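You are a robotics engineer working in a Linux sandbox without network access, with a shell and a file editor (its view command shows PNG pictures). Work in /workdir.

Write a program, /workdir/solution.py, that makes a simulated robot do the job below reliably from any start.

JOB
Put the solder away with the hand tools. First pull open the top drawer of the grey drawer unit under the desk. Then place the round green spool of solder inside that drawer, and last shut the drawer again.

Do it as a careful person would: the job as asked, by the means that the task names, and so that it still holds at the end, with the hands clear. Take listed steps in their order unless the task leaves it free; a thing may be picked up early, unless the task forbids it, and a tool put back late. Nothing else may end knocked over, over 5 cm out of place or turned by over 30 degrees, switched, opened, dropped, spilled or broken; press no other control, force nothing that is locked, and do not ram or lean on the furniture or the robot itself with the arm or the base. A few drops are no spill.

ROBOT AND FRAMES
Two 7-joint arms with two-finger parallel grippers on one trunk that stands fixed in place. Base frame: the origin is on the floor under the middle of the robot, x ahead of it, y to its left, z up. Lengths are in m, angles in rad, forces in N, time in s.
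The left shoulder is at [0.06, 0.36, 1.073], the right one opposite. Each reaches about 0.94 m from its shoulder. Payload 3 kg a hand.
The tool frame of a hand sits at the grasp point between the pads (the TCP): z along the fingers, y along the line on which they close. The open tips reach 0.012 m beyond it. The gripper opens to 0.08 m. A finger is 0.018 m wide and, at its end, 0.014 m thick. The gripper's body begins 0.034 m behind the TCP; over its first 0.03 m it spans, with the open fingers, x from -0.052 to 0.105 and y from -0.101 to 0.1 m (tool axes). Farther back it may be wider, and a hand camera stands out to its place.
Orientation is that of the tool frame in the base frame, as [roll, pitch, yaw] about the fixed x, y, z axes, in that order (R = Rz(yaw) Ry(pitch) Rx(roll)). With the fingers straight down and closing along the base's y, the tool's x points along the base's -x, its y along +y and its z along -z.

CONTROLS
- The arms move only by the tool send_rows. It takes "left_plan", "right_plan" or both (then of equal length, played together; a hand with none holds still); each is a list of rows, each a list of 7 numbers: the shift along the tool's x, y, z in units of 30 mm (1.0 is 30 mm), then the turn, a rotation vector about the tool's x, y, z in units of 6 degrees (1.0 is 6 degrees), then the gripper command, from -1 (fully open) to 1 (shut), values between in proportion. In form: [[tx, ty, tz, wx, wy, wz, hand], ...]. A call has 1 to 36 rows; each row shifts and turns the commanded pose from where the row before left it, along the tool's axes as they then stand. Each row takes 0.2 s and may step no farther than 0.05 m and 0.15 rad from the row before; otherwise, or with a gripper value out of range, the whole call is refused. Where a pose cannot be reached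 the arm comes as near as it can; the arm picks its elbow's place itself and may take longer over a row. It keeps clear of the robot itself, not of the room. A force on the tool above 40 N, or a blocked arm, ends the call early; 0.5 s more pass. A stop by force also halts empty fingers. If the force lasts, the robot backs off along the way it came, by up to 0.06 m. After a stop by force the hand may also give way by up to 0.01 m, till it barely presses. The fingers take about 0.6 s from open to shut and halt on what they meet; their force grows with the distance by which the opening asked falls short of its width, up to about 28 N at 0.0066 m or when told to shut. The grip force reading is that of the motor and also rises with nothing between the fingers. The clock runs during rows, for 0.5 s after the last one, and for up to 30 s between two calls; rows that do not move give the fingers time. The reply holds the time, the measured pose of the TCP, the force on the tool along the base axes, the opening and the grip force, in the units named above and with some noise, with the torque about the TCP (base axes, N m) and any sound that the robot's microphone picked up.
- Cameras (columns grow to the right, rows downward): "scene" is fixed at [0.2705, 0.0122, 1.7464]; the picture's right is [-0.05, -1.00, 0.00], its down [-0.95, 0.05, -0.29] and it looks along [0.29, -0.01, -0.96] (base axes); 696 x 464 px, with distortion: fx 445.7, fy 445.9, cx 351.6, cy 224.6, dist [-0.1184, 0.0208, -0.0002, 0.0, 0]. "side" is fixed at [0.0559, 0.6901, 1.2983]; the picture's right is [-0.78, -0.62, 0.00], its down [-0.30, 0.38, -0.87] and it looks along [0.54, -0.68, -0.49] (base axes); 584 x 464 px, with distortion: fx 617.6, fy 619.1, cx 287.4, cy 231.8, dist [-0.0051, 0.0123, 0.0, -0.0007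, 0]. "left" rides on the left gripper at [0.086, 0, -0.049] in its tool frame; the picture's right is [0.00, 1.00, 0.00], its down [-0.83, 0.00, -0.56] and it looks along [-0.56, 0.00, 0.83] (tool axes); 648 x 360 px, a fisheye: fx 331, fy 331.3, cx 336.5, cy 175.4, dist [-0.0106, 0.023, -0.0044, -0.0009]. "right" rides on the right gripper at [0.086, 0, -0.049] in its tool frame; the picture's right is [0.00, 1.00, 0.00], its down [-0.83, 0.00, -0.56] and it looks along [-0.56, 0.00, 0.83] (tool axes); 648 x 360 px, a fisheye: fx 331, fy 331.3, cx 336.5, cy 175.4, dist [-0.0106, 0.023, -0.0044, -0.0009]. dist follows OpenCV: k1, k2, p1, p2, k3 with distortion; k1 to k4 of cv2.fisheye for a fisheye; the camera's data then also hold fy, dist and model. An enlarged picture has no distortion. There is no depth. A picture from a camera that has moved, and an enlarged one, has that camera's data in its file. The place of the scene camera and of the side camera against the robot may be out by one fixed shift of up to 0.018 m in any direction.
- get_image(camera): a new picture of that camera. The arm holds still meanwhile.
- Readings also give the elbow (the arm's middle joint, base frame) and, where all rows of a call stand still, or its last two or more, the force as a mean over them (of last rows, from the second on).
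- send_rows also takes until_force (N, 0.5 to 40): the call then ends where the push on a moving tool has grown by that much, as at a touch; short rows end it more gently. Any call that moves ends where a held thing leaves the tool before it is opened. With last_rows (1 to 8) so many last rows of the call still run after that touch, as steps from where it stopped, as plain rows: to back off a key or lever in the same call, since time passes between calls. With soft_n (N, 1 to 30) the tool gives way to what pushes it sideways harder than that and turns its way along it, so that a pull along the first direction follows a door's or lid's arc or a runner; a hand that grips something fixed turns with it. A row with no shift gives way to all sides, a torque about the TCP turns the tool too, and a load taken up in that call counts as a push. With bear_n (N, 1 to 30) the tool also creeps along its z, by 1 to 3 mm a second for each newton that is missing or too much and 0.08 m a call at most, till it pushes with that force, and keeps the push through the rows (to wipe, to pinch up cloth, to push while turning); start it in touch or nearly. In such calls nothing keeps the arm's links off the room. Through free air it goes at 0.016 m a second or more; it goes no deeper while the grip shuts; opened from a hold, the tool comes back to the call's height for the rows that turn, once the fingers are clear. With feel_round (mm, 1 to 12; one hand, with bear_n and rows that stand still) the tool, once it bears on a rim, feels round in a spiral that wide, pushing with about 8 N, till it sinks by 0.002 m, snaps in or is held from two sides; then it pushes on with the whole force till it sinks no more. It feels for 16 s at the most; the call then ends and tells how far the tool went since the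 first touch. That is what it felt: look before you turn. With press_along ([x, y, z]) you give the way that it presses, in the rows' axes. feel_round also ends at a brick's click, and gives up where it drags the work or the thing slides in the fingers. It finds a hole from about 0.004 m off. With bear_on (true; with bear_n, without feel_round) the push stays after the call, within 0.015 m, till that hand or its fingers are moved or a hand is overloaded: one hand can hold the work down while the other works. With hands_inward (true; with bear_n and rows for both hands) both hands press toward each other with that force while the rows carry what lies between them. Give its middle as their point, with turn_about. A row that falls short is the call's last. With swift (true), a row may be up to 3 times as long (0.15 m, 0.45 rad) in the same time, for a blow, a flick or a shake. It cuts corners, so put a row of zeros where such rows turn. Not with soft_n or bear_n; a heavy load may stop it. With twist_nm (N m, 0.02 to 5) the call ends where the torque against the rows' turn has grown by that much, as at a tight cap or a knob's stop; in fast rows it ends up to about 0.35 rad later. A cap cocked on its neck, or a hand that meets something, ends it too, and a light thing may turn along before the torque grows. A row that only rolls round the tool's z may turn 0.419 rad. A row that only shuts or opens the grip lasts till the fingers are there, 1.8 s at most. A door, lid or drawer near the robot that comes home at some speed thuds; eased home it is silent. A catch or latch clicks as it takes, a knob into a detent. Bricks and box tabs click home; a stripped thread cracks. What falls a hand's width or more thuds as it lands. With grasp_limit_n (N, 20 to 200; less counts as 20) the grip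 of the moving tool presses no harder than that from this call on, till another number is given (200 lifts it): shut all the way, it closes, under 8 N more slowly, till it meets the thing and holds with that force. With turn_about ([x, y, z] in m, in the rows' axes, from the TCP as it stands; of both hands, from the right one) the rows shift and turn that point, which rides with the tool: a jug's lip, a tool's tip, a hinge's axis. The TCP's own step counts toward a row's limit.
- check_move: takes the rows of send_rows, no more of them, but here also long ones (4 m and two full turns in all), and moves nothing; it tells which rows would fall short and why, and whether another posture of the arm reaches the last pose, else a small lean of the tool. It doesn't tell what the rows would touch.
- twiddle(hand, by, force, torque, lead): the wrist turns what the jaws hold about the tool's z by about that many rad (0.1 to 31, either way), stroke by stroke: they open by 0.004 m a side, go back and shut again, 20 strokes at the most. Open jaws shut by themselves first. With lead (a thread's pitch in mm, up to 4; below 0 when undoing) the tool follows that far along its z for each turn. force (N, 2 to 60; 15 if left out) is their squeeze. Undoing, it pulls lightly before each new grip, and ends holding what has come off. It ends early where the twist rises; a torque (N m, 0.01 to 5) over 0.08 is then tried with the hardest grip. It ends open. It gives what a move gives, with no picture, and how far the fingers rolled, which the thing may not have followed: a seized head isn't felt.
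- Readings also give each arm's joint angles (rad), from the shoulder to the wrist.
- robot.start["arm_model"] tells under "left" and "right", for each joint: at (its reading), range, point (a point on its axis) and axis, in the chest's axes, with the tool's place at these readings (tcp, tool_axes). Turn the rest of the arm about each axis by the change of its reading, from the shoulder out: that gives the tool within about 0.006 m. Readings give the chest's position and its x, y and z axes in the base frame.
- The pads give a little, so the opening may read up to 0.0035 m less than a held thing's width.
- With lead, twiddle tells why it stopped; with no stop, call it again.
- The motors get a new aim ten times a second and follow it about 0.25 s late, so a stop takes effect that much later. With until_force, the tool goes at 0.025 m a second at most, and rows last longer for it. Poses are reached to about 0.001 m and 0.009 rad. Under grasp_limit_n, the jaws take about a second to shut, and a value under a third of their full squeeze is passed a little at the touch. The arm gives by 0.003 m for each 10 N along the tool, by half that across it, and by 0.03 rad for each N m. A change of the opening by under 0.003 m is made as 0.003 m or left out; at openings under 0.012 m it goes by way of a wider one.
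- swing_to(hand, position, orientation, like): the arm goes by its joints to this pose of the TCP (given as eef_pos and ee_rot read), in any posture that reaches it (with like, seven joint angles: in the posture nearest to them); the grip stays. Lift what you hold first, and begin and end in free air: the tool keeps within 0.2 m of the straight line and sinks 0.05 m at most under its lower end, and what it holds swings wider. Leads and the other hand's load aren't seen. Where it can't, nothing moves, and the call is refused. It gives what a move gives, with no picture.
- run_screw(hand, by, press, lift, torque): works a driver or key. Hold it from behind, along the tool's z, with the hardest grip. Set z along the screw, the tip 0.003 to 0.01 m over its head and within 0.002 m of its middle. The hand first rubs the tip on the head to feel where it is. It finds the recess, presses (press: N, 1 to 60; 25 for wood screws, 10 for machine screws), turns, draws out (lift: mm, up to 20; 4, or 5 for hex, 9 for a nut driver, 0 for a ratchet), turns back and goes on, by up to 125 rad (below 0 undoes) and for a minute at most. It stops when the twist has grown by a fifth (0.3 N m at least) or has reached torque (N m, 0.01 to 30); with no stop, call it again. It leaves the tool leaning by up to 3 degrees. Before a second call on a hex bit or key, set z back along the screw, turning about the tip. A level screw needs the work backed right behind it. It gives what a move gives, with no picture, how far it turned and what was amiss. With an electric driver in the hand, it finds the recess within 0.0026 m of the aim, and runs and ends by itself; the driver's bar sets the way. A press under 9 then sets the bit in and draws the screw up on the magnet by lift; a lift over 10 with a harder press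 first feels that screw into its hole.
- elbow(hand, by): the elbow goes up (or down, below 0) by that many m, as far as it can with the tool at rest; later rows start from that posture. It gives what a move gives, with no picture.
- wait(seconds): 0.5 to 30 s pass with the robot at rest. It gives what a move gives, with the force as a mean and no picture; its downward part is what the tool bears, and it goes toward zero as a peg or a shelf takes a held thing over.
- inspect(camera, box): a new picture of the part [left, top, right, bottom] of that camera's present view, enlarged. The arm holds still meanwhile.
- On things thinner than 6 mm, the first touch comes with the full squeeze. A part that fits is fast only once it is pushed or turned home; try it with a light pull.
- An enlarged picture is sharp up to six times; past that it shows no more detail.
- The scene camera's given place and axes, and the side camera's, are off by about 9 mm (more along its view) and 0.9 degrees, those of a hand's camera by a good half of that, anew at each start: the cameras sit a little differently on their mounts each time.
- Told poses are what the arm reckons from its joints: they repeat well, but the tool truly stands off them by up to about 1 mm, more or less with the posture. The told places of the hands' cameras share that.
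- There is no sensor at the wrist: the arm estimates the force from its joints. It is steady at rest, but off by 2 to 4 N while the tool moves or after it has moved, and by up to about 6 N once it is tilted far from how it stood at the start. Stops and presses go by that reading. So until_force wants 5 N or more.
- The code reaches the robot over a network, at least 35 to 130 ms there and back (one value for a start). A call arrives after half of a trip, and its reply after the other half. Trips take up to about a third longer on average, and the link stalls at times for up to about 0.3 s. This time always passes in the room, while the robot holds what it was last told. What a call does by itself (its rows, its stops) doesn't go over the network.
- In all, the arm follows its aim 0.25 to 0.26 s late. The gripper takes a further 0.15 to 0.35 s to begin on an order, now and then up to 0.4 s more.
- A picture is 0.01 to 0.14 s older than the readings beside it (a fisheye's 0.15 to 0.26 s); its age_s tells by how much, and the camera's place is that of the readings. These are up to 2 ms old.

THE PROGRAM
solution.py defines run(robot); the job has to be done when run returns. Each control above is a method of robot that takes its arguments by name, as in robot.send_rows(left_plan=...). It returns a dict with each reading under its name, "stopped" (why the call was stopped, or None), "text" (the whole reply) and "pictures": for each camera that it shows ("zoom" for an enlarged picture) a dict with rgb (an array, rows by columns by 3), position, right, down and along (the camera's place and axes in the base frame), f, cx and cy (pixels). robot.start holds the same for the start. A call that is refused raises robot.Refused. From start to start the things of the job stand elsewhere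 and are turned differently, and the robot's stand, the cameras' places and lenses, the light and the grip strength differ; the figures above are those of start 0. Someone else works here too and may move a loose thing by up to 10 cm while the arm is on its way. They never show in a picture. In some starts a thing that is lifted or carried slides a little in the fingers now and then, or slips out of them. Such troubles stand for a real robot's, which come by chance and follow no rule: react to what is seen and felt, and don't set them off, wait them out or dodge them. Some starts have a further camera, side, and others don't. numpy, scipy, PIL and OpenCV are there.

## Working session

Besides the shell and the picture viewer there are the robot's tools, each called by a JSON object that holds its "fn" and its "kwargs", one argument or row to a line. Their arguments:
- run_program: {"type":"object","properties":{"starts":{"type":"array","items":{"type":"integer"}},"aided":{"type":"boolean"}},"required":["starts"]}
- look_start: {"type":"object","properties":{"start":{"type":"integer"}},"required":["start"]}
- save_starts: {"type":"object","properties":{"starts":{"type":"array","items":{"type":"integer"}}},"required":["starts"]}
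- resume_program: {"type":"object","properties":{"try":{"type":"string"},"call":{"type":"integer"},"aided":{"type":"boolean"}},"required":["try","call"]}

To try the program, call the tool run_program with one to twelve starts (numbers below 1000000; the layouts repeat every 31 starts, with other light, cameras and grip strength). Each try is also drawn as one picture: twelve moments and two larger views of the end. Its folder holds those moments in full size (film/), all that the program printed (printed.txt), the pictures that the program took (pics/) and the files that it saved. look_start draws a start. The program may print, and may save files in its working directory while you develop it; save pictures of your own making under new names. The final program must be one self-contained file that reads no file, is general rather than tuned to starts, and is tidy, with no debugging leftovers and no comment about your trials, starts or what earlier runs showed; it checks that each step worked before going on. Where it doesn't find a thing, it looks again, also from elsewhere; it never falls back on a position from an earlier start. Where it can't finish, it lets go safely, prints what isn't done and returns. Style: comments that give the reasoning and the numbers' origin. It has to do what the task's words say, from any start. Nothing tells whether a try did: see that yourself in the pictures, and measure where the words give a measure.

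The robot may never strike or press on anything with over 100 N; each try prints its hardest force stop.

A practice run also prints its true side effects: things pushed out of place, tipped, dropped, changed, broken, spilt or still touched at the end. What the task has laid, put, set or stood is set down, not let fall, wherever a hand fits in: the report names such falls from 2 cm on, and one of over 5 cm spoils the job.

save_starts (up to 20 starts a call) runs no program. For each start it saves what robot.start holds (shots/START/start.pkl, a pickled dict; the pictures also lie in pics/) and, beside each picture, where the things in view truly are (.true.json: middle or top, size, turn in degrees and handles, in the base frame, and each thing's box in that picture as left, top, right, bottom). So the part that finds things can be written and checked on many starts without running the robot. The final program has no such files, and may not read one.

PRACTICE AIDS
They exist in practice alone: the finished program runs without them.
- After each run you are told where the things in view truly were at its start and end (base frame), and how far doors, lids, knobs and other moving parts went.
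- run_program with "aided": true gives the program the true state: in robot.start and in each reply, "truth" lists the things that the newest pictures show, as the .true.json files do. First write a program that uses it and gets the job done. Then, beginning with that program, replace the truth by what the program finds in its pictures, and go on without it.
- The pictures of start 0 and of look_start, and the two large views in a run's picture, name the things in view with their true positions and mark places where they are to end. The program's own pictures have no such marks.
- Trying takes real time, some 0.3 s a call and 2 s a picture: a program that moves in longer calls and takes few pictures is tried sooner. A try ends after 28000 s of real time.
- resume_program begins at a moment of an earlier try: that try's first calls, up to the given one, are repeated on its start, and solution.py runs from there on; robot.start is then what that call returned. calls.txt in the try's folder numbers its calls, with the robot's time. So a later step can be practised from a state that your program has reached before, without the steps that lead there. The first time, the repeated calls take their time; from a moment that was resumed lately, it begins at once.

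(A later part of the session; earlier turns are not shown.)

{"fn": "run_program", "kwargs": {
  "starts": [39,10,0,1,2,4,5,6,7,9,11,13],
  "aided": true
}}

```text
start 39: the program ran to its end; ended at 95 s after 43 calls; force stops 0; side effects: none; picture: runs/010_start39/film.png
truly, at the start (base frame, m): top drawer unit drawer middle [0.955, -0.08, 0.523], slid to 0.0 (shut 0.0, open 0.415); solder spool middle [0.949, -0.326, 0.763], turned -110.0 degrees
truly, at the end (base frame, m): top drawer unit drawer middle [0.586, -0.08, 0.523], slid to 0.3695 (shut 0.0, open 0.415); solder spool middle [0.816, -0.272, 0.763], turned -105.0 degrees; top drawer unit drawer inside top [0.681, -0.08, 0.482], turned -90.0 degrees; insulating tape middle [0.642, -0.2, 0.492], turned -90.0 degrees; insulating tape middle [0.742, -0.205, 0.492], turned -90.0 degrees; hex key middle [0.722, -0.1, 0.485], turned -90.0 degrees; pliers middle [0.634, -0.031, 0.49], turned -90.0 degrees; cross screwdriver middle [0.557, -0.04, 0.498], turned -90.0 degrees; nut driver middle [0.502, -0.05, 0.498], turned -90.0 degrees; hex key middle [0.722, 0.02, 0.485], turned -90.0 degrees; marker pen middle [0.782, 0.0, 0.492], turned -90.0 degrees; green pack plug middle [1.036, -0.277, 0.754], turned 132.0 degrees; flight pack middle [1.06, -0.135, 0.768], turned -76.0 degrees; green pack plus lead middle [1.065, -0.228, 0.761]; green pack minus lead middle [1.072, -0.23, 0.761]
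truly, parts that move: top drawer unit drawer slides from 0 (shut) to 415 (open) mm: 0 at the start, 0 to 369.5 on the way, 369.5 at the end; second drawer unit drawer slides from 0 (shut) to 415 (open) mm: 0 at the start, 0 to 0 on the way, 0 at the end; third drawer unit drawer slides from 0 (shut) to 415 (open) mm: 0 at the start, 0 to 0 on the way, 0 at the end; thrust stand throttle turns from 0 (shut) to 180 (open) degrees: 0 at the start, 0 to 0 on the way, 0 at the end
step 1.0885427
pull 0.16 0.15800000000000008
step 1.7275658
pull 0.37 0.3700000000000003
green 0.0
survey [ 0.9499 -0.3257  0.776 ]
margin 0.007992403876506004 0.007992403876506004
fetch right 45.0 0.008 [ 0.8156 -0.2729  0.776 ]
spool [ 0.9497 -0.3254  0.776 ]
spool [ 0.9493 -0.3255  0.776 ]
set down True [ 0.0006  0.0004 -0.0001]
Not done: the right hand fell short of its aim (out of reach)

start 10: the program ran to its end; ended at 157 s after 71 calls; force stops 0; side effects: none; picture: runs/010_start10/film.png
truly, at the start (base frame, m): top drawer unit drawer middle [0.69, -0.661, 0.523], slid to 0.0 (shut 0.0, open 0.415); solder spool middle [0.448, -0.708, 0.763], turned 123.0 degrees
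truly, at the end (base frame, m): top drawer unit drawer middle [0.69, -0.661, 0.523], slid to -0.0 (shut 0.0, open 0.415); solder spool middle [0.664, -0.707, 0.495], turned 112.0 degrees
truly, parts that move: top drawer unit drawer slides from 0 (shut) to 415 (open) mm: 0 at the start, 0 to 370.3 on the way, -0 at the end; second drawer unit drawer slides from 0 (shut) to 415 (open) mm: 0 at the start, 0 to 0 on the way, 0 at the end; third drawer unit drawer slides from 0 (shut) to 415 (open) mm: 0 at the start, 0 to 0 on the way, 0 at the end
step 1.1630051
pull 0.16 0.15800000000000008
step 1.6404335
pull 0.37 0.36900000000000027
green 0.0
survey [ 0.4463 -0.7103  0.776 ]
margin 0.008978115245577763 0.008200842543938347
spool [ 0.4476 -0.7094  0.776 ]
spool [ 0.4965 -0.6825  0.776 ]
spool [ 0.4969 -0.6825  0.776 ]
set down True [ 0.0022 -0.0005  0.0007]
step 1.6430402
pull 0.36900000000000027 0.36900000000000027
green 28.981934
step 1.2275207
pull 0.12 0.11900000000000005
likeness 0.8759872850248613
pull 0.0 -0.0005000000000000039

start 0: the program ran to its end; ended at 88 s after 38 calls; force stops 0; side effects: solder spool is still touched; picture: runs/010_start0/film.png
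truly, at the start (base frame, m): top drawer unit drawer middle [0.905, -0.03, 0.523], slid to 0.0 (shut 0.0, open 0.415); solder spool middle [0.822, 0.005, 0.763], turned -99.0 degrees; green pack plug middle [0.986, -0.227, 0.754], turned 132.0 degrees
truly, at the end (base frame, m): top drawer unit drawer middle [0.536, -0.03, 0.523], slid to 0.3688 (shut 0.0, open 0.415); solder spool middle [0.782, 0.137, 0.788], turned -90.0 degrees; top drawer unit drawer inside top [0.632, -0.03, 0.482], turned -90.0 degrees; flight pack middle [1.036, 0.135, 0.768], turned 94.0 degrees; blue pack minus lead middle [1.021, 0.223, 0.761]; blue pack plus lead middle [1.028, 0.225, 0.761]; blue pack plug middle [1.005, 0.282, 0.754], turned 24.0 degrees; flight pack middle [1.01, -0.085, 0.768], turned -76.0 degrees; marker pen middle [0.732, 0.05, 0.492], turned -90.0 degrees; orange pack plug middle [1.041, 0.333, 0.754], turned -139.0 degrees; orange pack plus lead middle [1.008, 0.384, 0.761]; orange pack minus lead middle [1.015, 0.386, 0.761]; ceramic tile middle [1.135, 0.21, 0.754], turned -90.0 degrees; pliers middle [0.585, 0.019, 0.49], turned -90.0 degrees; voltage checker middle [1.16, 0.04, 0.762], turned -90.0 degrees; green pack plus lead middle [1.015, -0.178, 0.761]
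truly, parts that move: top drawer unit drawer slides from 0 (shut) to 415 (open) mm: 0 at the start, 0 to 368.8 on the way, 368.8 at the end; second drawer unit drawer slides from 0 (shut) to 415 (open) mm: 0 at the start, 0 to 0 on the way, 0 at the end; third drawer unit drawer slides from 0 (shut) to 415 (open) mm: 0 at the start, 0 to 0 on the way, 0 at the end
step 1.2681866
pull 0.16 0.15800000000000008
step 1.6957848
pull 0.37 0.36900000000000027
green 0.0
survey [0.8233 0.0053 0.776 ]
margin 0.009111062569605123 0.009111062569605123
fetch right 25.0 0.0 [0.763  0.1967 0.776 ]
spool [0.8209 0.0038 0.776 ]
spool [0.8208 0.0046 0.776 ]
Not done: the right hand fell short of its aim (out of reach)

start 1: the program ran to its end; ended at 152 s after 69 calls; force stops 1, the hardest at 40 N; side effects: none; picture: runs/010_start1/film.png
truly, at the start (base frame, m): top drawer unit drawer middle [0.905, -0.03, 0.523], slid to 0.0 (shut 0.0, open 0.415); solder spool middle [0.753, -0.069, 0.763], turned -121.0 degrees
truly, at the end (base frame, m): top drawer unit drawer middle [0.905, -0.03, 0.523], slid to -0.0 (shut 0.0, open 0.415); solder spool middle [0.914, -0.083, 0.495], turned -154.0 degrees
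truly, parts that move: top drawer unit drawer slides from 0 (shut) to 415 (open) mm: 0 at the start, 0 to 370.9 on the way, -0 at the end; second drawer unit drawer slides from 0 (shut) to 415 (open) mm: 0 at the start, 0 to 0 on the way, 0 at the end; third drawer unit drawer slides from 0 (shut) to 415 (open) mm: 0 at the start, 0 to 0 on the way, 0 at the end
step 1.268964
pull 0.16 0.15800000000000008
step 1.7351205
pull 0.37 0.3700000000000003
green 0.0
survey [ 0.754  -0.0696  0.776 ]
margin 0.008517756879770204 0.008517756879770204
spool [ 0.7536 -0.07    0.776 ]
spool [ 0.7551 -0.069   0.776 ]
set down True [0.0012 0.001  0.0002]
step 1.6988938
pull 0.3700000000000003 0.3710000000000003
green 27.074244
step 1.233206
pull 0.12 0.12100000000000005
likeness 0.8705061913200133
pull 0.0 0.0009999999999999948

start 2: the program ran to its end; ended at 239 s after 113 calls; force stops 0; side effects: none; picture: runs/010_start2/film.png
truly, at the start (base frame, m): top drawer unit drawer middle [0.905, 0.02, 0.523], slid to 0.0 (shut 0.0, open 0.415); solder spool middle [0.819, -0.216, 0.763], turned -146.0 degrees
truly, at the end (base frame, m): top drawer unit drawer middle [0.905, 0.02, 0.523], slid to -0.0 (shut 0.0, open 0.415); solder spool middle [0.918, -0.037, 0.495], turned -165.0 degrees
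truly, parts that move: top drawer unit drawer slides from 0 (shut) to 415 (open) mm: 0 at the start, 0 to 368.1 on the way, -0 at the end; second drawer unit drawer slides from 0 (shut) to 415 (open) mm: 0 at the start, 0 to 0 on the way, 0 at the end; third drawer unit drawer slides from 0 (shut) to 415 (open) mm: 0 at the start, 0 to 0 on the way, 0 at the end; thrust stand throttle turns from 0 (shut) to 180 (open) degrees: 0 at the start, 0 to 0 on the way, 0 at the end
step 1.2057261
pull 0.16 0.15900000000000009
step 1.4185185
pull 0.37 0.36800000000000027
green 0.0
survey [ 0.8192 -0.2166  0.776 ]
margin 0.008226889413753368 0.008226889413753368
spool [ 0.8204 -0.2161  0.776 ]
spool [ 0.8871 -0.218   0.776 ]
step 1.2618029
pull 0.36800000000000027 0.3700000000000003
green 0.0
survey [ 0.9051 -0.2199  0.776 ]
margin 0.008062565202660589 0.008062565202660589
fetch right 25.0 0.0 [ 0.7735 -0.2098  0.776 ]
spool [ 0.9029 -0.2179  0.776 ]
spool [ 0.9013 -0.2185  0.776 ]
dropped
step 1.2878911
pull 0.3700000000000003 0.3710000000000003
green 0.0
survey [ 0.8416 -0.2105  0.776 ]
margin 0.008970079136931387 0.008970079136931387
fetch right 14.999999999999998 0.0 [ 0.7657 -0.1717  0.776 ]
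spool [ 0.8396 -0.2079  0.776 ]
spool [ 0.8386 -0.2087  0.776 ]
set down True [ 0.0004  0.0001 -0.0002]
step 1.1954455
pull 0.3710000000000003 0.3710000000000003
green 0.0
survey [ 0.7681 -0.1738  0.776 ]
margin 0.008920902269652151 0.008920902269652151
spool [ 0.7669 -0.1733  0.776 ]
spool [ 0.7678 -0.1719  0.776 ]
set down True [ 0.001  -0.0002  0.    ]
step 1.2667911
pull 0.3710000000000003 0.3710000000000003
green 28.03116
step 0.9598625
pull 0.12 0.11900000000000005
likeness 0.9800280998015757
pull 0.0 -0.0010000000000000035

start 4: the program ran to its end; ended at 164 s after 71 calls; force stops 0; side effects: none; picture: runs/010_start4/film.png
truly, at the start (base frame, m): top drawer unit drawer middle [0.905, 0.02, 0.523], slid to 0.0 (shut 0.0, open 0.415); solder spool middle [0.76, -0.093, 0.763], turned 144.0 degrees
truly, at the end (base frame, m): top drawer unit drawer middle [0.905, 0.02, 0.523], slid to -0.0 (shut 0.0, open 0.415); solder spool middle [0.919, -0.032, 0.495], turned 114.0 degrees
truly, parts that move: top drawer unit drawer slides from 0 (shut) to 415 (open) mm: 0 at the start, 0 to 369.2 on the way, -0 at the end; second drawer unit drawer slides from 0 (shut) to 415 (open) mm: 0 at the start, 0 to 0 on the way, 0 at the end; third drawer unit drawer slides from 0 (shut) to 415 (open) mm: 0 at the start, 0 to 0 on the way, 0 at the end
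step 0.9960358
pull 0.16 0.15800000000000008
step 1.4260273
pull 0.37 0.36800000000000027
green 0.0
survey [ 0.7624 -0.0937  0.776 ]
margin 0.008978115245577763 0.008978115245577763
spool [ 0.7602 -0.094   0.776 ]
spool [ 0.76   -0.0933  0.776 ]
set down True [0.001  0.0013 0.0006]
step 1.6602387
pull 0.36800000000000027 0.3700000000000003
green 24.874285
step 1.261339
pull 0.12 0.12000000000000005
likeness 0.9652916131814678
pull 0.0 0.0004999999999999952

start 5: the program ran to its end; ended at 137 s after 64 calls; force stops 1, the hardest at 40 N; side effects: none; picture: runs/010_start5/film.png
truly, at the start (base frame, m): top drawer unit drawer middle [0.905, -0.03, 0.523], slid to 0.0 (shut 0.0, open 0.415); solder spool middle [0.769, -0.122, 0.763], turned -83.0 degrees
truly, at the end (base frame, m): top drawer unit drawer middle [0.784, -0.03, 0.523], slid to 0.1208 (shut 0.0, open 0.415); solder spool middle [0.795, -0.086, 0.495], turned -111.0 degrees
truly, parts that move: top drawer unit drawer slides from 0 (shut) to 415 (open) mm: 0 at the start, 0 to 370.9 on the way, 120.8 at the end; second drawer unit drawer slides from 0 (shut) to 415 (open) mm: 0 at the start, 0 to 0 on the way, 0 at the end; third drawer unit drawer slides from 0 (shut) to 415 (open) mm: 0 at the start, 0 to 0 on the way, 0 at the end
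step 1.1912718
pull 0.16 0.15600000000000008
step 1.6210079
pull 0.37 0.36900000000000027
green 0.0
survey [ 0.7696 -0.1227  0.776 ]
margin 0.008401704944676467 0.008401704944676467
spool [ 0.7703 -0.1223  0.776 ]
spool [ 0.7695 -0.1216  0.776 ]
set down True [ 0.0014 -0.0013  0.0013]
step 1.5605068
pull 0.36900000000000027 0.36900000000000027
green 27.402367
step 1.2988799
pull 0.12 0.12000000000000005
Not done: the right hand fell short of its aim (stopped in row 3 (right hand): the force on the tool passed its limit at 40 N (the readings are from after the stop); the commanded pose is now the measured one)

start 6: the program ran to its end; ended at 170 s after 72 calls; force stops 0; side effects: none; picture: runs/010_start6/film.png
truly, at the start (base frame, m): top drawer unit drawer middle [0.855, 0.02, 0.523], slid to 0.0 (shut 0.0, open 0.415); solder spool middle [0.78, -0.217, 0.763], turned -41.0 degrees
truly, at the end (base frame, m): top drawer unit drawer middle [0.855, 0.02, 0.523], slid to -0.0 (shut 0.0, open 0.415); solder spool middle [0.869, -0.033, 0.495], turned -64.0 degrees
truly, parts that move: top drawer unit drawer slides from 0 (shut) to 415 (open) mm: 0 at the start, 0 to 369.3 on the way, -0 at the end; second drawer unit drawer slides from 0 (shut) to 415 (open) mm: 0 at the start, 0 to 0 on the way, 0 at the end; third drawer unit drawer slides from 0 (shut) to 415 (open) mm: 0 at the start, 0 to 0 on the way, 0 at the end
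step 0.97327757
pull 0.16 0.15600000000000008
step 1.2414725
pull 0.37 0.36900000000000027
green 0.0
survey [ 0.7779 -0.2198  0.776 ]
margin 0.007992403876506066 0.007992403876506066
spool [ 0.7798 -0.2167  0.776 ]
spool [ 0.7789 -0.217   0.776 ]
set down True [0.0013 0.0011 0.0017]
step 1.2837934
pull 0.36900000000000027 0.3710000000000003
green 26.858784
step 1.0835633
pull 0.12 0.12200000000000005
likeness 0.9350593382439443
pull 0.0 -0.0005000000000000039

start 7: the program ran to its end; ended at 151 s after 68 calls; force stops 1, the hardest at 40 N; side effects: none; picture: runs/010_start7/film.png
truly, at the start (base frame, m): top drawer unit drawer middle [0.905, -0.03, 0.523], slid to 0.0 (shut 0.0, open 0.415); solder spool middle [0.82, -0.076, 0.763], turned -134.0 degrees
truly, at the end (base frame, m): top drawer unit drawer middle [0.536, -0.03, 0.523], slid to 0.3694 (shut 0.0, open 0.415); solder spool middle [0.545, -0.086, 0.495], turned -164.0 degrees; top drawer unit drawer inside top [0.632, -0.03, 0.482], turned -90.0 degrees; nut driver middle [0.452, 0.0, 0.498], turned -90.0 degrees; cross screwdriver middle [0.507, 0.01, 0.498], turned -90.0 degrees; pliers middle [0.584, 0.019, 0.49], turned -90.0 degrees; insulating tape middle [0.591, -0.15, 0.492], turned -90.0 degrees; hex key middle [0.671, -0.05, 0.485], turned -90.0 degrees; hex key middle [0.671, 0.07, 0.485], turned -90.0 degrees; insulating tape middle [0.691, -0.155, 0.492], turned -90.0 degrees; marker pen middle [0.731, 0.05, 0.492], turned -90.0 degrees
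truly, parts that move: top drawer unit drawer slides from 0 (shut) to 415 (open) mm: 0 at the start, 0 to 370.6 on the way, 369.4 at the end; second drawer unit drawer slides from 0 (shut) to 415 (open) mm: 0 at the start, 0 to 0 on the way, 0 at the end; third drawer unit drawer slides from 0 (shut) to 415 (open) mm: 0 at the start, 0 to 0 on the way, 0 at the end
step 1.1981378
pull 0.16 0.15800000000000008
step 1.7887087
pull 0.37 0.3700000000000003
green 0.0
survey [ 0.8202 -0.0765  0.776 ]
margin 0.00599999999999996 0.00599999999999996
fetch right 14.999999999999998 0.0 [ 0.7596 -0.2602  0.776 ]
spool [ 0.8199 -0.076   0.776 ]
spool [ 0.8193 -0.0762  0.776 ]
set down True [ 0.0005  0.0002 -0.0002]
step 1.6998098
pull 0.3700000000000003 0.36900000000000027
green 0.0
survey [ 0.76   -0.2594  0.776 ]
margin 0.008051176608358886 0.008051176608358886
spool [ 0.7609 -0.2602  0.776 ]
spool [ 0.761  -0.2599  0.776 ]
set down True [ 0.0009 -0.      0.0016]
step 1.7395141
pull 0.36900000000000027 0.36900000000000027
green 26.67536
Not done: the right hand fell short of its aim (stopped in row 4 (right hand): the force on the tool passed its limit at 40 N (the readings are from after the stop); the commanded pose is now the measured one)

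start 9: the program ran to its end; ended at 153 s after 73 calls; force stops 0; side effects: none; picture: runs/010_start9/film.png
truly, at the start (base frame, m): top drawer unit drawer middle [0.905, -0.08, 0.523], slid to 0.0 (shut 0.0, open 0.415); solder spool middle [0.769, -0.089, 0.763], turned 52.0 degrees
truly, at the end (base frame, m): top drawer unit drawer middle [0.905, -0.08, 0.523], slid to -0.0 (shut 0.0, open 0.415); solder spool middle [0.922, -0.127, 0.495], turned 21.0 degrees
truly, parts that move: top drawer unit drawer slides from 0 (shut) to 415 (open) mm: 0 at the start, 0 to 369.9 on the way, -0 at the end; second drawer unit drawer slides from 0 (shut) to 415 (open) mm: 0 at the start, 0 to 0 on the way, 0 at the end; third drawer unit drawer slides from 0 (shut) to 415 (open) mm: 0 at the start, 0 to 0 on the way, 0 at the end
step 1.1777306
pull 0.16 0.15700000000000008
step 1.7459371
pull 0.37 0.36800000000000027
green 0.0
survey [ 0.7707 -0.0881  0.776 ]
margin 0.008401704944676467 0.008401704944676467
spool [ 0.77   -0.0882  0.776 ]
spool [ 0.7836 -0.1312  0.776 ]
spool [ 0.7886 -0.148   0.776 ]
spool [ 0.7894 -0.1468  0.776 ]
set down True [0.0009 0.0015 0.0001]
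step 1.7491782
pull 0.36800000000000027 0.36800000000000027
green 27.167282
step 1.2192011
pull 0.12 0.11800000000000005
likeness 0.902286607591963
pull 0.0 -0.0005000000000000039

start 11: the program ran to its end; ended at 175 s after 86 calls; force stops 0; side effects: none; picture: runs/010_start11/film.png
truly, at the start (base frame, m): top drawer unit drawer middle [0.905, -0.03, 0.523], slid to 0.0 (shut 0.0, open 0.415); solder spool middle [0.733, -0.291, 0.763], turned 4.0 degrees
truly, at the end (base frame, m): top drawer unit drawer middle [0.905, -0.03, 0.523], slid to -0.0 (shut 0.0, open 0.415); solder spool middle [0.917, -0.099, 0.495], turned -99.0 degrees
truly, parts that move: top drawer unit drawer slides from 0 (shut) to 415 (open) mm: 0 at the start, 0 to 368.3 on the way, -0 at the end; second drawer unit drawer slides from 0 (shut) to 415 (open) mm: 0 at the start, 0 to 0 on the way, 0 at the end; third drawer unit drawer slides from 0 (shut) to 415 (open) mm: 0 at the start, 0 to 0 on the way, 0 at the end
step 1.1596265
pull 0.16 0.15800000000000008
step 1.5994027
pull 0.37 0.3700000000000003
green 0.0
survey [ 0.7348 -0.2932  0.776 ]
margin 0.009769491516502605 0.009769491516502605
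spool [ 0.7333 -0.2911  0.776 ]
spool [ 0.7334 -0.2904  0.776 ]
dropped
step 1.6257541
pull 0.3700000000000003 0.3700000000000003
green 0.0
survey [ 0.7355 -0.2144  0.776 ]
margin 0.00752794958578769 0.00752794958578769
spool [ 0.7345 -0.2134  0.776 ]
spool [ 0.7347 -0.2125  0.776 ]
set down True [-0.0001  0.0003  0.0014]
step 1.6587725
pull 0.3700000000000003 0.3700000000000003
green 26.389051
step 1.177036
pull 0.12 0.12000000000000005
likeness 0.9765900568030061
pull 0.0 0.0009999999999999948

start 13: the program ran to its end; ended at 146 s after 69 calls; force stops 0; side effects: none; picture: runs/010_start13/film.png
truly, at the start (base frame, m): top drawer unit drawer middle [0.855, -0.08, 0.523], slid to 0.0 (shut 0.0, open 0.415); solder spool middle [0.743, -0.128, 0.763], turned -62.0 degrees; blue pack plug middle [0.955, 0.232, 0.754], turned 24.0 degrees; blue pack minus lead middle [0.971, 0.174, 0.761]; blue pack plus lead middle [0.978, 0.175, 0.761]; flight pack middle [0.986, 0.085, 0.768], turned 94.0 degrees
truly, at the end (base frame, m): top drawer unit drawer middle [0.855, -0.08, 0.523], slid to -0.0 (shut 0.0, open 0.415); solder spool middle [0.867, -0.131, 0.495], turned -90.0 degrees
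truly, parts that move: top drawer unit drawer slides from 0 (shut) to 415 (open) mm: 0 at the start, 0 to 369.8 on the way, -0 at the end; second drawer unit drawer slides from 0 (shut) to 415 (open) mm: 0 at the start, 0 to 0 on the way, 0 at the end; third drawer unit drawer slides from 0 (shut) to 415 (open) mm: 0 at the start, 0 to 0 on the way, 0 at the end
step 1.1369956
pull 0.16 0.15700000000000008
step 1.7730193
pull 0.37 0.3700000000000003
green 0.00014037268
survey [ 0.7416 -0.1281  0.776 ]
margin 0.009992403876506033 0.009992403876506033
spool [ 0.7429 -0.1274  0.776 ]
spool [ 0.7438 -0.1269  0.776 ]
set down True [0.001  0.0006 0.0005]
step 1.8060136
pull 0.3700000000000003 0.3700000000000003
green 27.724682
step 1.2665217
pull 0.12 0.12100000000000005
likeness 0.9084148085227692
pull 0.0 0.0009999999999999948
```

```bash
cd /workdir && wc -l src/*.py dev.py && cat src/00_head.py src/10_view.py src/20_spool.py
```

```text
   76 src/00_head.py
  107 src/10_view.py
   69 src/20_spool.py
  126 src/30_unit.py
   31 src/40_surface.py
  229 src/50_arm.py
   95 src/60_plan.py
  273 src/70_job.py
   39 dev.py
 1045 total
"""Put the solder spool away in the top drawer of the grey unit under the desk.

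The steps: find the unit, pull the drawer open, set the spool down on a free
patch of its floor, and shut the drawer. Every place is found in pictures; the
constants below are only sizes of the robot, the furniture and the spool.

Lengths are in m and angles in rad. The "unit frame" has its origin on the
floor under the middle of the shut drawer fronts, x into the unit, y to the
left of someone who faces it, and z up.
"""
import itertools
from contextlib import contextmanager, suppress

import cv2
import numpy as np
from scipy.ndimage import distance_transform_edt, label, map_coordinates
from scipy.optimize import minimize
from scipy.spatial.transform import Rotation

# The desk and the drawer unit, triangulated with the hand cameras.
DESK_TOP = 0.750
DESK_UNDERSIDE = 0.725
OVERHANG = 0.055            # of the desk's edge over the drawer fronts
UNIT_HALF_WIDTH = 0.210
FRONT_HALF_WIDTH = 0.187    # to the dark gap on either side of a drawer front
TOP_GAP = 0.619             # height of the gap over the top drawer
FRONT_TOP = 0.614           # height of that drawer's front
DRAWER_PITCH = 0.150
FRONT_THICKNESS = 0.016
BAR_HEIGHT = 0.546          # axis of the top handle's bar
BAR_STANDOFF = 0.040
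BAR_THICKNESS = 0.012
DRAWER_FLOOR = 0.482
INSIDE_FRONT = 0.020        # from the outer face of the front
INSIDE_HALF_WIDTH = 0.170

# The spool lies on one of its two green flanges.
SPOOL_RADIUS = 0.026
SPOOL_HEIGHT = 0.026
FLANGE = 0.002

UP = np.array([0.0, 0.0, 1.0])


class Unfinished(Exception):
    """A step could not be brought about or confirmed."""


def unit_vector(v):
    return np.asarray(v, float) / np.linalg.norm(v, axis=-1, keepdims=True)


def heading(yaw):
    return np.array([np.cos(yaw), np.sin(yaw), 0.0])


def grid(*axes):
    """All combinations of the values on the axes, one to a row."""
    return np.stack(np.meshgrid(*axes, indexing="ij"), -1).reshape(-1, len(axes))


def span(reach, step):
    """Values from -reach to reach, zero among them."""
    count = int(round(reach / step))
    return np.arange(-count, count + 1) * step


def climb(score, guess, steps):
    """The local maximum of score near guess; steps scale its parameters."""
    steps = np.asarray(steps, float)
    simplex = np.vstack([np.zeros(len(steps)), np.eye(len(steps))])
    found = minimize(lambda u: -score(guess + u * steps), simplex[0], method="Nelder-Mead",
                     options={"initial_simplex": simplex, "xatol": 0.02, "fatol": 1e-4})
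    return guess + found.x * steps


# ---------------------------------------------------------------- pictures

def blur(image, sigma):
    return cv2.GaussianBlur(image.astype(np.float32), (0, 0), sigma)


class View:
    """A picture together with the model of the camera that took it."""

    def __init__(self, picture):
        self.rgb = picture["rgb"].astype(np.float32)
        self.eye = np.array(picture["position"], float)
        self.axes = np.array([picture["right"], picture["down"], picture["along"]], float)
        self.focal = np.array([picture["f"], picture.get("fy", picture["f"])])
        self.centre = np.array([picture["cx"], picture["cy"]])
        self.dist = np.array(picture.get("dist", np.zeros(5)), float)
        self.fisheye = picture.get("model") == "fisheye"
        self.pivot = self.eye    # the point whose place in the picture is surest
        self.clear = np.ones(self.rgb.shape[:2], np.float32)    # 0 where the fingers hide the room

    def pixels(self, points):
        """Where base-frame points show; far outside the picture if they are behind the lens."""
        v = (np.asarray(points, float) - self.eye) @ self.axes.T
        k = self.dist
        if self.fisheye:
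            off = np.hypot(v[..., 0], v[..., 1]) + 1e-12
            angle = np.arctan2(off, v[..., 2])
            a2 = angle ** 2
            scale = angle * (1 + a2 * (k[0] + a2 * (k[1] + a2 * (k[2] + a2 * k[3])))) / off
            ahead = angle < 1.3
        else:
            # The tangential terms are left out: they come to a fraction of a pixel.
            depth = np.maximum(v[..., 2], 1e-6)
            r2 = (v[..., 0] ** 2 + v[..., 1] ** 2) / depth ** 2
            scale = (1 + r2 * (k[0] + r2 * (k[1] + r2 * k[4]))) / depth
            ahead = r2 < 1.7    # the polynomial folds back beyond the picture's corners
        return np.where(ahead[..., None], v[..., :2] * scale[..., None] * self.focal + self.centre, -1e3)

    def sample(self, image, points):
        """The values of a one-channel image at base-frame points."""
        uv = self.pixels(points)
        return map_coordinates(image, [uv[..., 1], uv[..., 0]], order=1, mode="nearest")

    def shows(self, points):
        uv = self.pixels(points)
        return map_coordinates(self.clear, [uv[..., 1], uv[..., 0]], order=0, mode="constant") > 0

    def mask_box(self, corners):
        """Marks the outline of a convex body, given by its corners, as hiding the room."""
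        hull = cv2.convexHull(np.round(self.pixels(corners)).astype(np.int32))
        cv2.fillConvexPoly(self.clear, hull, 0.0)

    def brightness(self, sigma):
        """On a log scale, so that differences don't depend on the exposure."""
        return np.log(blur(self.rgb.mean(2), sigma) + 8)

    def log_ratio(self, first, second, sigma):
        """Of two colour channels; a colour cast only adds a constant to it."""
        smooth = blur(self.rgb, sigma) + 8
        return np.log(smooth[..., first] / smooth[..., second])


def find_mount(view, tcp, axes, opening):
    """The hand camera's true place in the tool frame, or None if the fingers aren't recognised.

    The told place can be off by over a centimetre, which is more than half a
    pad's width. The black pads on the white fingers have known places in the
    tool frame, so the camera is shifted till its picture has them there.
    """
    face, thickness, root, tip = 0.009, 0.0088, -0.0055, 0.0089    # a pad, measured in enlarged pictures
    points, outward = [], []
    for side, share in itertools.product((-1, 1), np.linspace(0.1, 0.9, 8)):
        back = side * (opening / 2 + thickness)
        points += [[face, back, root + share * (tip - root)], [face - 2 * face * share, back, root],
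                   [face, back - side * thickness * share * 0.8, tip]]
        outward += [[0, side, 0], [0, 0, -1], [0, 0, 1]]
    points, outward = np.array(points), np.array(outward)

    def contrast(shifts, image, reach):
        """Brighter outside the pad than inside; zero where the picture has ended."""
        outside, inside = (tcp + (points + s * reach * outward - shifts[..., None, :]) @ axes.T for s in (1, -1))
        return (view.sample(image, outside) - view.sample(image, inside)) * view.shows(outside)

    shifts = grid(*[span(0.021, 0.0015)] * 3)
    # The root makes a border that fits all along count for more than a few strong spots.
    rough = np.sqrt(np.clip(contrast(shifts, view.brightness(1.8), 0.0015), 0, 0.9)).mean(1)
    sharp = blur(view.rgb.mean(2), 1.2)
    shift = climb(lambda s: np.sqrt(np.maximum(contrast(s, sharp, 0.0004), 0) + 1).mean(),
                  shifts[rough.argmax()], [0.001] * 3)
    if np.percentile(contrast(shift, view.brightness(1.0), 0.0012), 40) < 0.25:
        return None
    return axes.T @ (view.eye - tcp) + shift


def hand_view(picture, tcp, axes, opening, mount):
    """A hand camera's picture with its place corrected and the fingers masked."""
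    view = View(picture)
    if mount is not None:
        view.eye, view.pivot = tcp + axes @ mount, tcp
    for side in (-1, 1):
        pad = grid([-0.011, 0.011], side * (opening / 2 + np.array([-0.002, 0.017])), [-0.008, 0.014])
        root = grid([-0.012, 0.012], side * (opening / 2 + np.array([0.004, 0.032])), [-0.030])
        view.mask_box(tcp + pad @ axes.T)
        view.mask_box(tcp + np.vstack([pad[::2], root]) @ axes.T)
    return view


# ---------------------------------------------------------------- finding the spool

def circle(count):
    angles = np.arange(count) * 2 * np.pi / count
    return np.stack([np.cos(angles), np.sin(angles), np.zeros(count)], -1)


def greenness(view):
    """From 0 to 1. The flanges have over twice as much green as red, and little blue;
    wood, grey steel and the drawer's lining have none of either excess."""
    smooth = blur(view.rgb, 0.7)
    red, green, blue = smooth[..., 0], smooth[..., 1], smooth[..., 2]
    over_red = np.log((green + 12) / (red + 12))
    over_blue = np.log((green + 12) / (blue + 12))
    return np.clip((over_red - 0.2) / 0.3, 0, 1) * np.clip((over_blue + 0.05) / 0.15, 0, 1)


def roundness(view, green, tops):
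    """How well a green disc of the spool's size is seen with its middle at each of tops, up to 1.

    The rim has to be green all round (the middle bears a label), and just
    outside it nothing may be green, except toward the camera, where the lower
    flange shows. Green boxes and small green things both fail this.
    """
    ring = circle(24)
    tops = tops[..., None, :]
    rim, around = tops + ring * (SPOOL_RADIUS - 0.005), tops + ring * (SPOOL_RADIUS + 0.006)
    # Where the ray to a point outside the rim comes down on the surface under the spool:
    landing = around + (around - view.eye) * SPOOL_HEIGHT / (view.eye[2] - around[..., 2:])
    beside = np.linalg.norm((landing - tops)[..., :2], axis=-1) > SPOOL_RADIUS + 0.005
    rim_seen, around_seen = view.shows(rim), view.shows(around) & beside
    filled = (view.sample(green, rim) * rim_seen).sum(-1) / np.maximum(rim_seen.sum(-1), 16)
    spilt = (view.sample(green, around) * around_seen).sum(-1) / np.maximum(around_seen.sum(-1), 1)
    return filled - spilt


def fit_spool(view, top):
    """The middle of the upper flange, refined on its outline with the height kept."""
    ring = circle(72)
    # On the near side the outline is the flange's lower edge.
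    near = (ring @ (view.eye - top) > SPOOL_RADIUS)[:, None] * UP * FLANGE / 2
    image = blur(view.rgb[..., 1] - view.rgb[..., 0], 1.0)
    reach = max(0.0008, np.linalg.norm(top - view.eye) / view.focal[0])    # about a pixel
    seen = view.shows(top + ring * SPOOL_RADIUS)

    def outline(xy):
        middle = np.append(xy, top[2]) - near
        step = (view.sample(image, middle + ring * (SPOOL_RADIUS - reach))
                - view.sample(image, middle + ring * (SPOOL_RADIUS + reach)))
        return (np.sqrt(np.maximum(step, 0) + 1) * seen).mean()

    starts = top[:2] + grid(*[span(0.006, 0.0015)] * 2)
    return np.append(climb(outline, max(starts, key=outline), [0.001] * 2), top[2])


def find_spool(view, places):
    """The middle of the spool's top, sought at the places (a grid of 4 mm), or None."""
    green = greenness(view)
    # Only places with some green on their rim are worth the full test.
    places = places[view.sample(green, places[:, None] + circle(4) * 0.02).sum(1) > 1.5]
    if not len(places):
        return None
    scores = roundness(view, green, places)
    if scores.max() < 0.7:
        return None
    top = fit_spool(view, places[scores.argmax()])
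    return top if roundness(view, green, top) > 0.75 else None
```

```bash
cd /workdir && cat src/30_unit.py src/40_surface.py
```

```text
# ---------------------------------------------------------------- finding the drawer unit

class Unit:
    """The unit frame's place in the base frame."""

    def __init__(self, origin, yaw):
        self.origin = np.array(origin, float)
        self.yaw = yaw
        self.axes = Rotation.from_euler("z", yaw).as_matrix()

    def to_base(self, points):
        return self.origin + np.asarray(points, float) @ self.axes.T

    def from_base(self, points):
        return (np.asarray(points, float) - self.origin) @ self.axes

    def moved(self, x=0.0, y=0.0, z=0.0, yaw=0.0):
        return Unit(self.to_base([x, y, z]), self.yaw + yaw)


def under_desk(view, unit, points):
    """Whether the desk's top hides these unit-frame points from the camera."""
    eye = unit.from_base(view.eye)
    share = (eye[2] - DESK_UNDERSIDE) / (eye[2] - points[..., 2])
    return (share > 0) & (eye[0] + share * (points[..., 0] - eye[0]) > -OVERHANG - 0.015)


def find_desk_edge(views):
    """The yaw in which the desk's front edge is faced, and its distance from the base's origin.

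    The desk is far more orange than the floor or the unit. Of the straight
    borders of that colour, only the true edge lies along one line at the
    desk's height for all cameras.
    """
    warmth = [view.log_ratio(0, 2, 1.5) for view in views]
    step = 0.01
    out, across = np.arange(0.30, 1.2, step), span(1.0, 0.02)
    best = (-np.inf, 0.0, 0.0)
    for yaw in np.radians(span(88, 1)):
        points = Unit(np.zeros(3), yaw).to_base(grid(out, across, [(DESK_TOP + DESK_UNDERSIDE) / 2]))
        votes = 0
        for view, image in zip(views, warmth):
            value = view.sample(image, points).reshape(len(out), -1)
            seen = view.shows(points).reshape(len(out), -1)
            for gap in (2, 4):    # a narrow and a wide step, each about its own middle
                rise = np.clip(value[gap:] - value[:-gap], -0.4, 0.4) * (seen[gap:] & seen[:-gap])
                votes = votes + np.pad(rise.sum(1), gap // 2)
        best = max(best, (votes.max(), yaw, out[votes.argmax()]))
    return best[1:]


def guess_unit(hand_views, other_views):
    """The unit's place to a few centimetres: the grey stretch below the desk's edge.

    The fixed cameras only help with the edge: they see the white arms, which
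    are as colourless as the unit.
    """
    yaw, distance = find_desk_edge(hand_views + other_views)
    plane = Unit(heading(yaw) * (distance + OVERHANG), yaw)
    across, heights = span(1.2, 0.01), np.arange(0.08, FRONT_TOP, 0.02)
    points = grid([0.0], across, heights)
    grey = np.zeros(len(across))
    for view in hand_views:
        seen = view.shows(plane.to_base(points)) & ~under_desk(view, plane, points)
        warmth = view.sample(view.log_ratio(0, 2, 2.0), plane.to_base(points))
        if seen.any():
            # Most of what is seen there is wooden floor; the steel is much less warm than that.
            floor = np.percentile(warmth[seen], 70)
            grey += (np.clip(floor - warmth - 0.2, -0.1, 0.1) * seen).reshape(len(across), -1).sum(1)
    window = np.ones(int(2 * UNIT_HALF_WIDTH / 0.01) | 1)
    return plane.moved(y=across[np.convolve(grey, window, "same").argmax()])


def fit_unit(view, guess):
    """The unit's place to a millimetre or two, from the dark gaps round its shut fronts, or None."""
    upright_gaps = grid([0.0], [-FRONT_HALF_WIDTH, FRONT_HALF_WIDTH], np.arange(0.10, FRONT_TOP, 0.01))
    gaps = np.vstack([upright_gaps, grid([0.0], span(0.17, 0.01), TOP_GAP - DRAWER_PITCH * np.arange(3))])
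    # How much darker a pixel is than its surroundings, limited so that no single edge outvotes the gaps.
    lines = np.clip(cv2.morphologyEx(view.brightness(0.8), cv2.MORPH_BLACKHAT, np.ones((7, 7))), 0, 0.15)
    lines = blur(lines * view.clear, 1.5)

    def along(points, change):
        """A change moves the unit (x, y, yaw) and tilts the camera, which may be askew by half a degree."""
        placed = guess.moved(change[0], change[1], yaw=change[2]).to_base(points)
        return view.sample(lines, view.pivot + Rotation.from_rotvec([*change[3:], 0.0]).apply(placed - view.pivot))

    def match(change):
        return along(gaps, change).sum()

    change = max(grid(span(0.04, 0.004), span(0.048, 0.004), span(0.08, 0.02), [0.0], [0.0]), key=match)
    for _ in range(3):    # a simplex in five dimensions may stall short of the top
        change = climb(match, change, [0.002, 0.002, 0.01, 0.01, 0.01])
    # Both upright gaps have to stand out from the plain steel 12 mm beside them for most of their length.
    clear = along(upright_gaps, change) > 1.5 * along(upright_gaps * [1, 0.935, 1], change)
    return guess.moved(change[0], change[1], yaw=change[2]) if clear.reshape(2, -1).mean(1).min() > 0.5 else None


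def measure_pull(view, unit):
    """How far the top drawer stands out, seen from above, or None if that's under the desk's edge.

    The top of its front is a light band, with the black inside right behind it.
    """
    pulls, across = np.arange(0.07, 0.43, 0.001), span(0.15, 0.01)
    image = view.brightness(0.8)

    def beside_edge(offset):
        points = unit.to_base(grid(FRONT_THICKNESS - pulls + offset, across, [FRONT_TOP]))
        return np.where(view.shows(points), view.sample(image, points), np.nan).reshape(len(pulls), -1)

    # Parts of the edge that the picture doesn't show count as no step.
    step = np.median(np.nan_to_num(beside_edge(-0.002) - beside_edge(0.002)), axis=1)
    print("step", step.max())
    return pulls[step.argmax()] if step.max() > 0.6 else None


def measure_ajar(shut_view, view, unit):
    """How much farther out the top drawer stands than in an earlier picture from the same place, or None."""
    # The part of the front against which the handle shows.
    patch = grid([0.0], span(0.08, 0.002), BAR_HEIGHT + np.arange(-0.06, 0.02, 0.002))
    before, image = shut_view.sample(shut_view.brightness(1.0), unit.to_base(patch)), view.brightness(1.0)
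    pulls = np.arange(-0.005, 0.08, 0.0005)
    likeness = [np.corrcoef(before, view.sample(image, unit.to_base(patch - [pull, 0, 0])))[0, 1] for pull in pulls]
    print("likeness", max(likeness))
    return pulls[np.argmax(likeness)] if max(likeness) > 0.6 else None


# ---------------------------------------------------------------- finding free room

class Surface:
    """A map of a level surface that tells how far each place on it is from anything that lies there."""

    CELL = 0.002

    def __init__(self, view, unit, low, high, height, grain):
        """The map covers unit-frame x and y from low to high."""
        self.low = np.array(low)
        xs, ys = (np.arange(first, last, self.CELL) for first, last in zip(low, high))
        self.places = grid(xs, ys, [height])
        points = unit.to_base(self.places)
        # Things are told by their outlines, since some tools are as black as the drawer's lining.
        # The root evens out the grain between dark and bright parts.
        smooth = np.sqrt(blur(view.rgb, 1.3) + 8)
        slope = view.sample(np.linalg.norm(np.gradient(smooth, axis=(0, 1)), axis=(0, 3)), points)
        seen = view.shows(points)
        self.edges = edges = (slope > grain * np.percentile(slope[seen], 25)).reshape(len(xs), -1)
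        self.slope = (slope / np.median(slope[seen])).reshape(len(xs), -1)
        pieces, _ = label(edges, np.ones((3, 3)))
        edges = edges & (np.bincount(pieces.ravel())[pieces] > 8)    # smaller specks are grain or scratches
        patches, _ = label(~edges & seen.reshape(edges.shape))
        bare = patches == np.bincount(patches.ravel(), patches.ravel() > 0).argmax()
        self.distance = distance_transform_edt(np.pad(bare & (patches > 0), 1))[1:-1, 1:-1] * self.CELL

    def room(self, places):
        cells = (places[..., :2] - self.low) / self.CELL
        return map_coordinates(self.distance, [cells[..., 0], cells[..., 1]], order=1)
```

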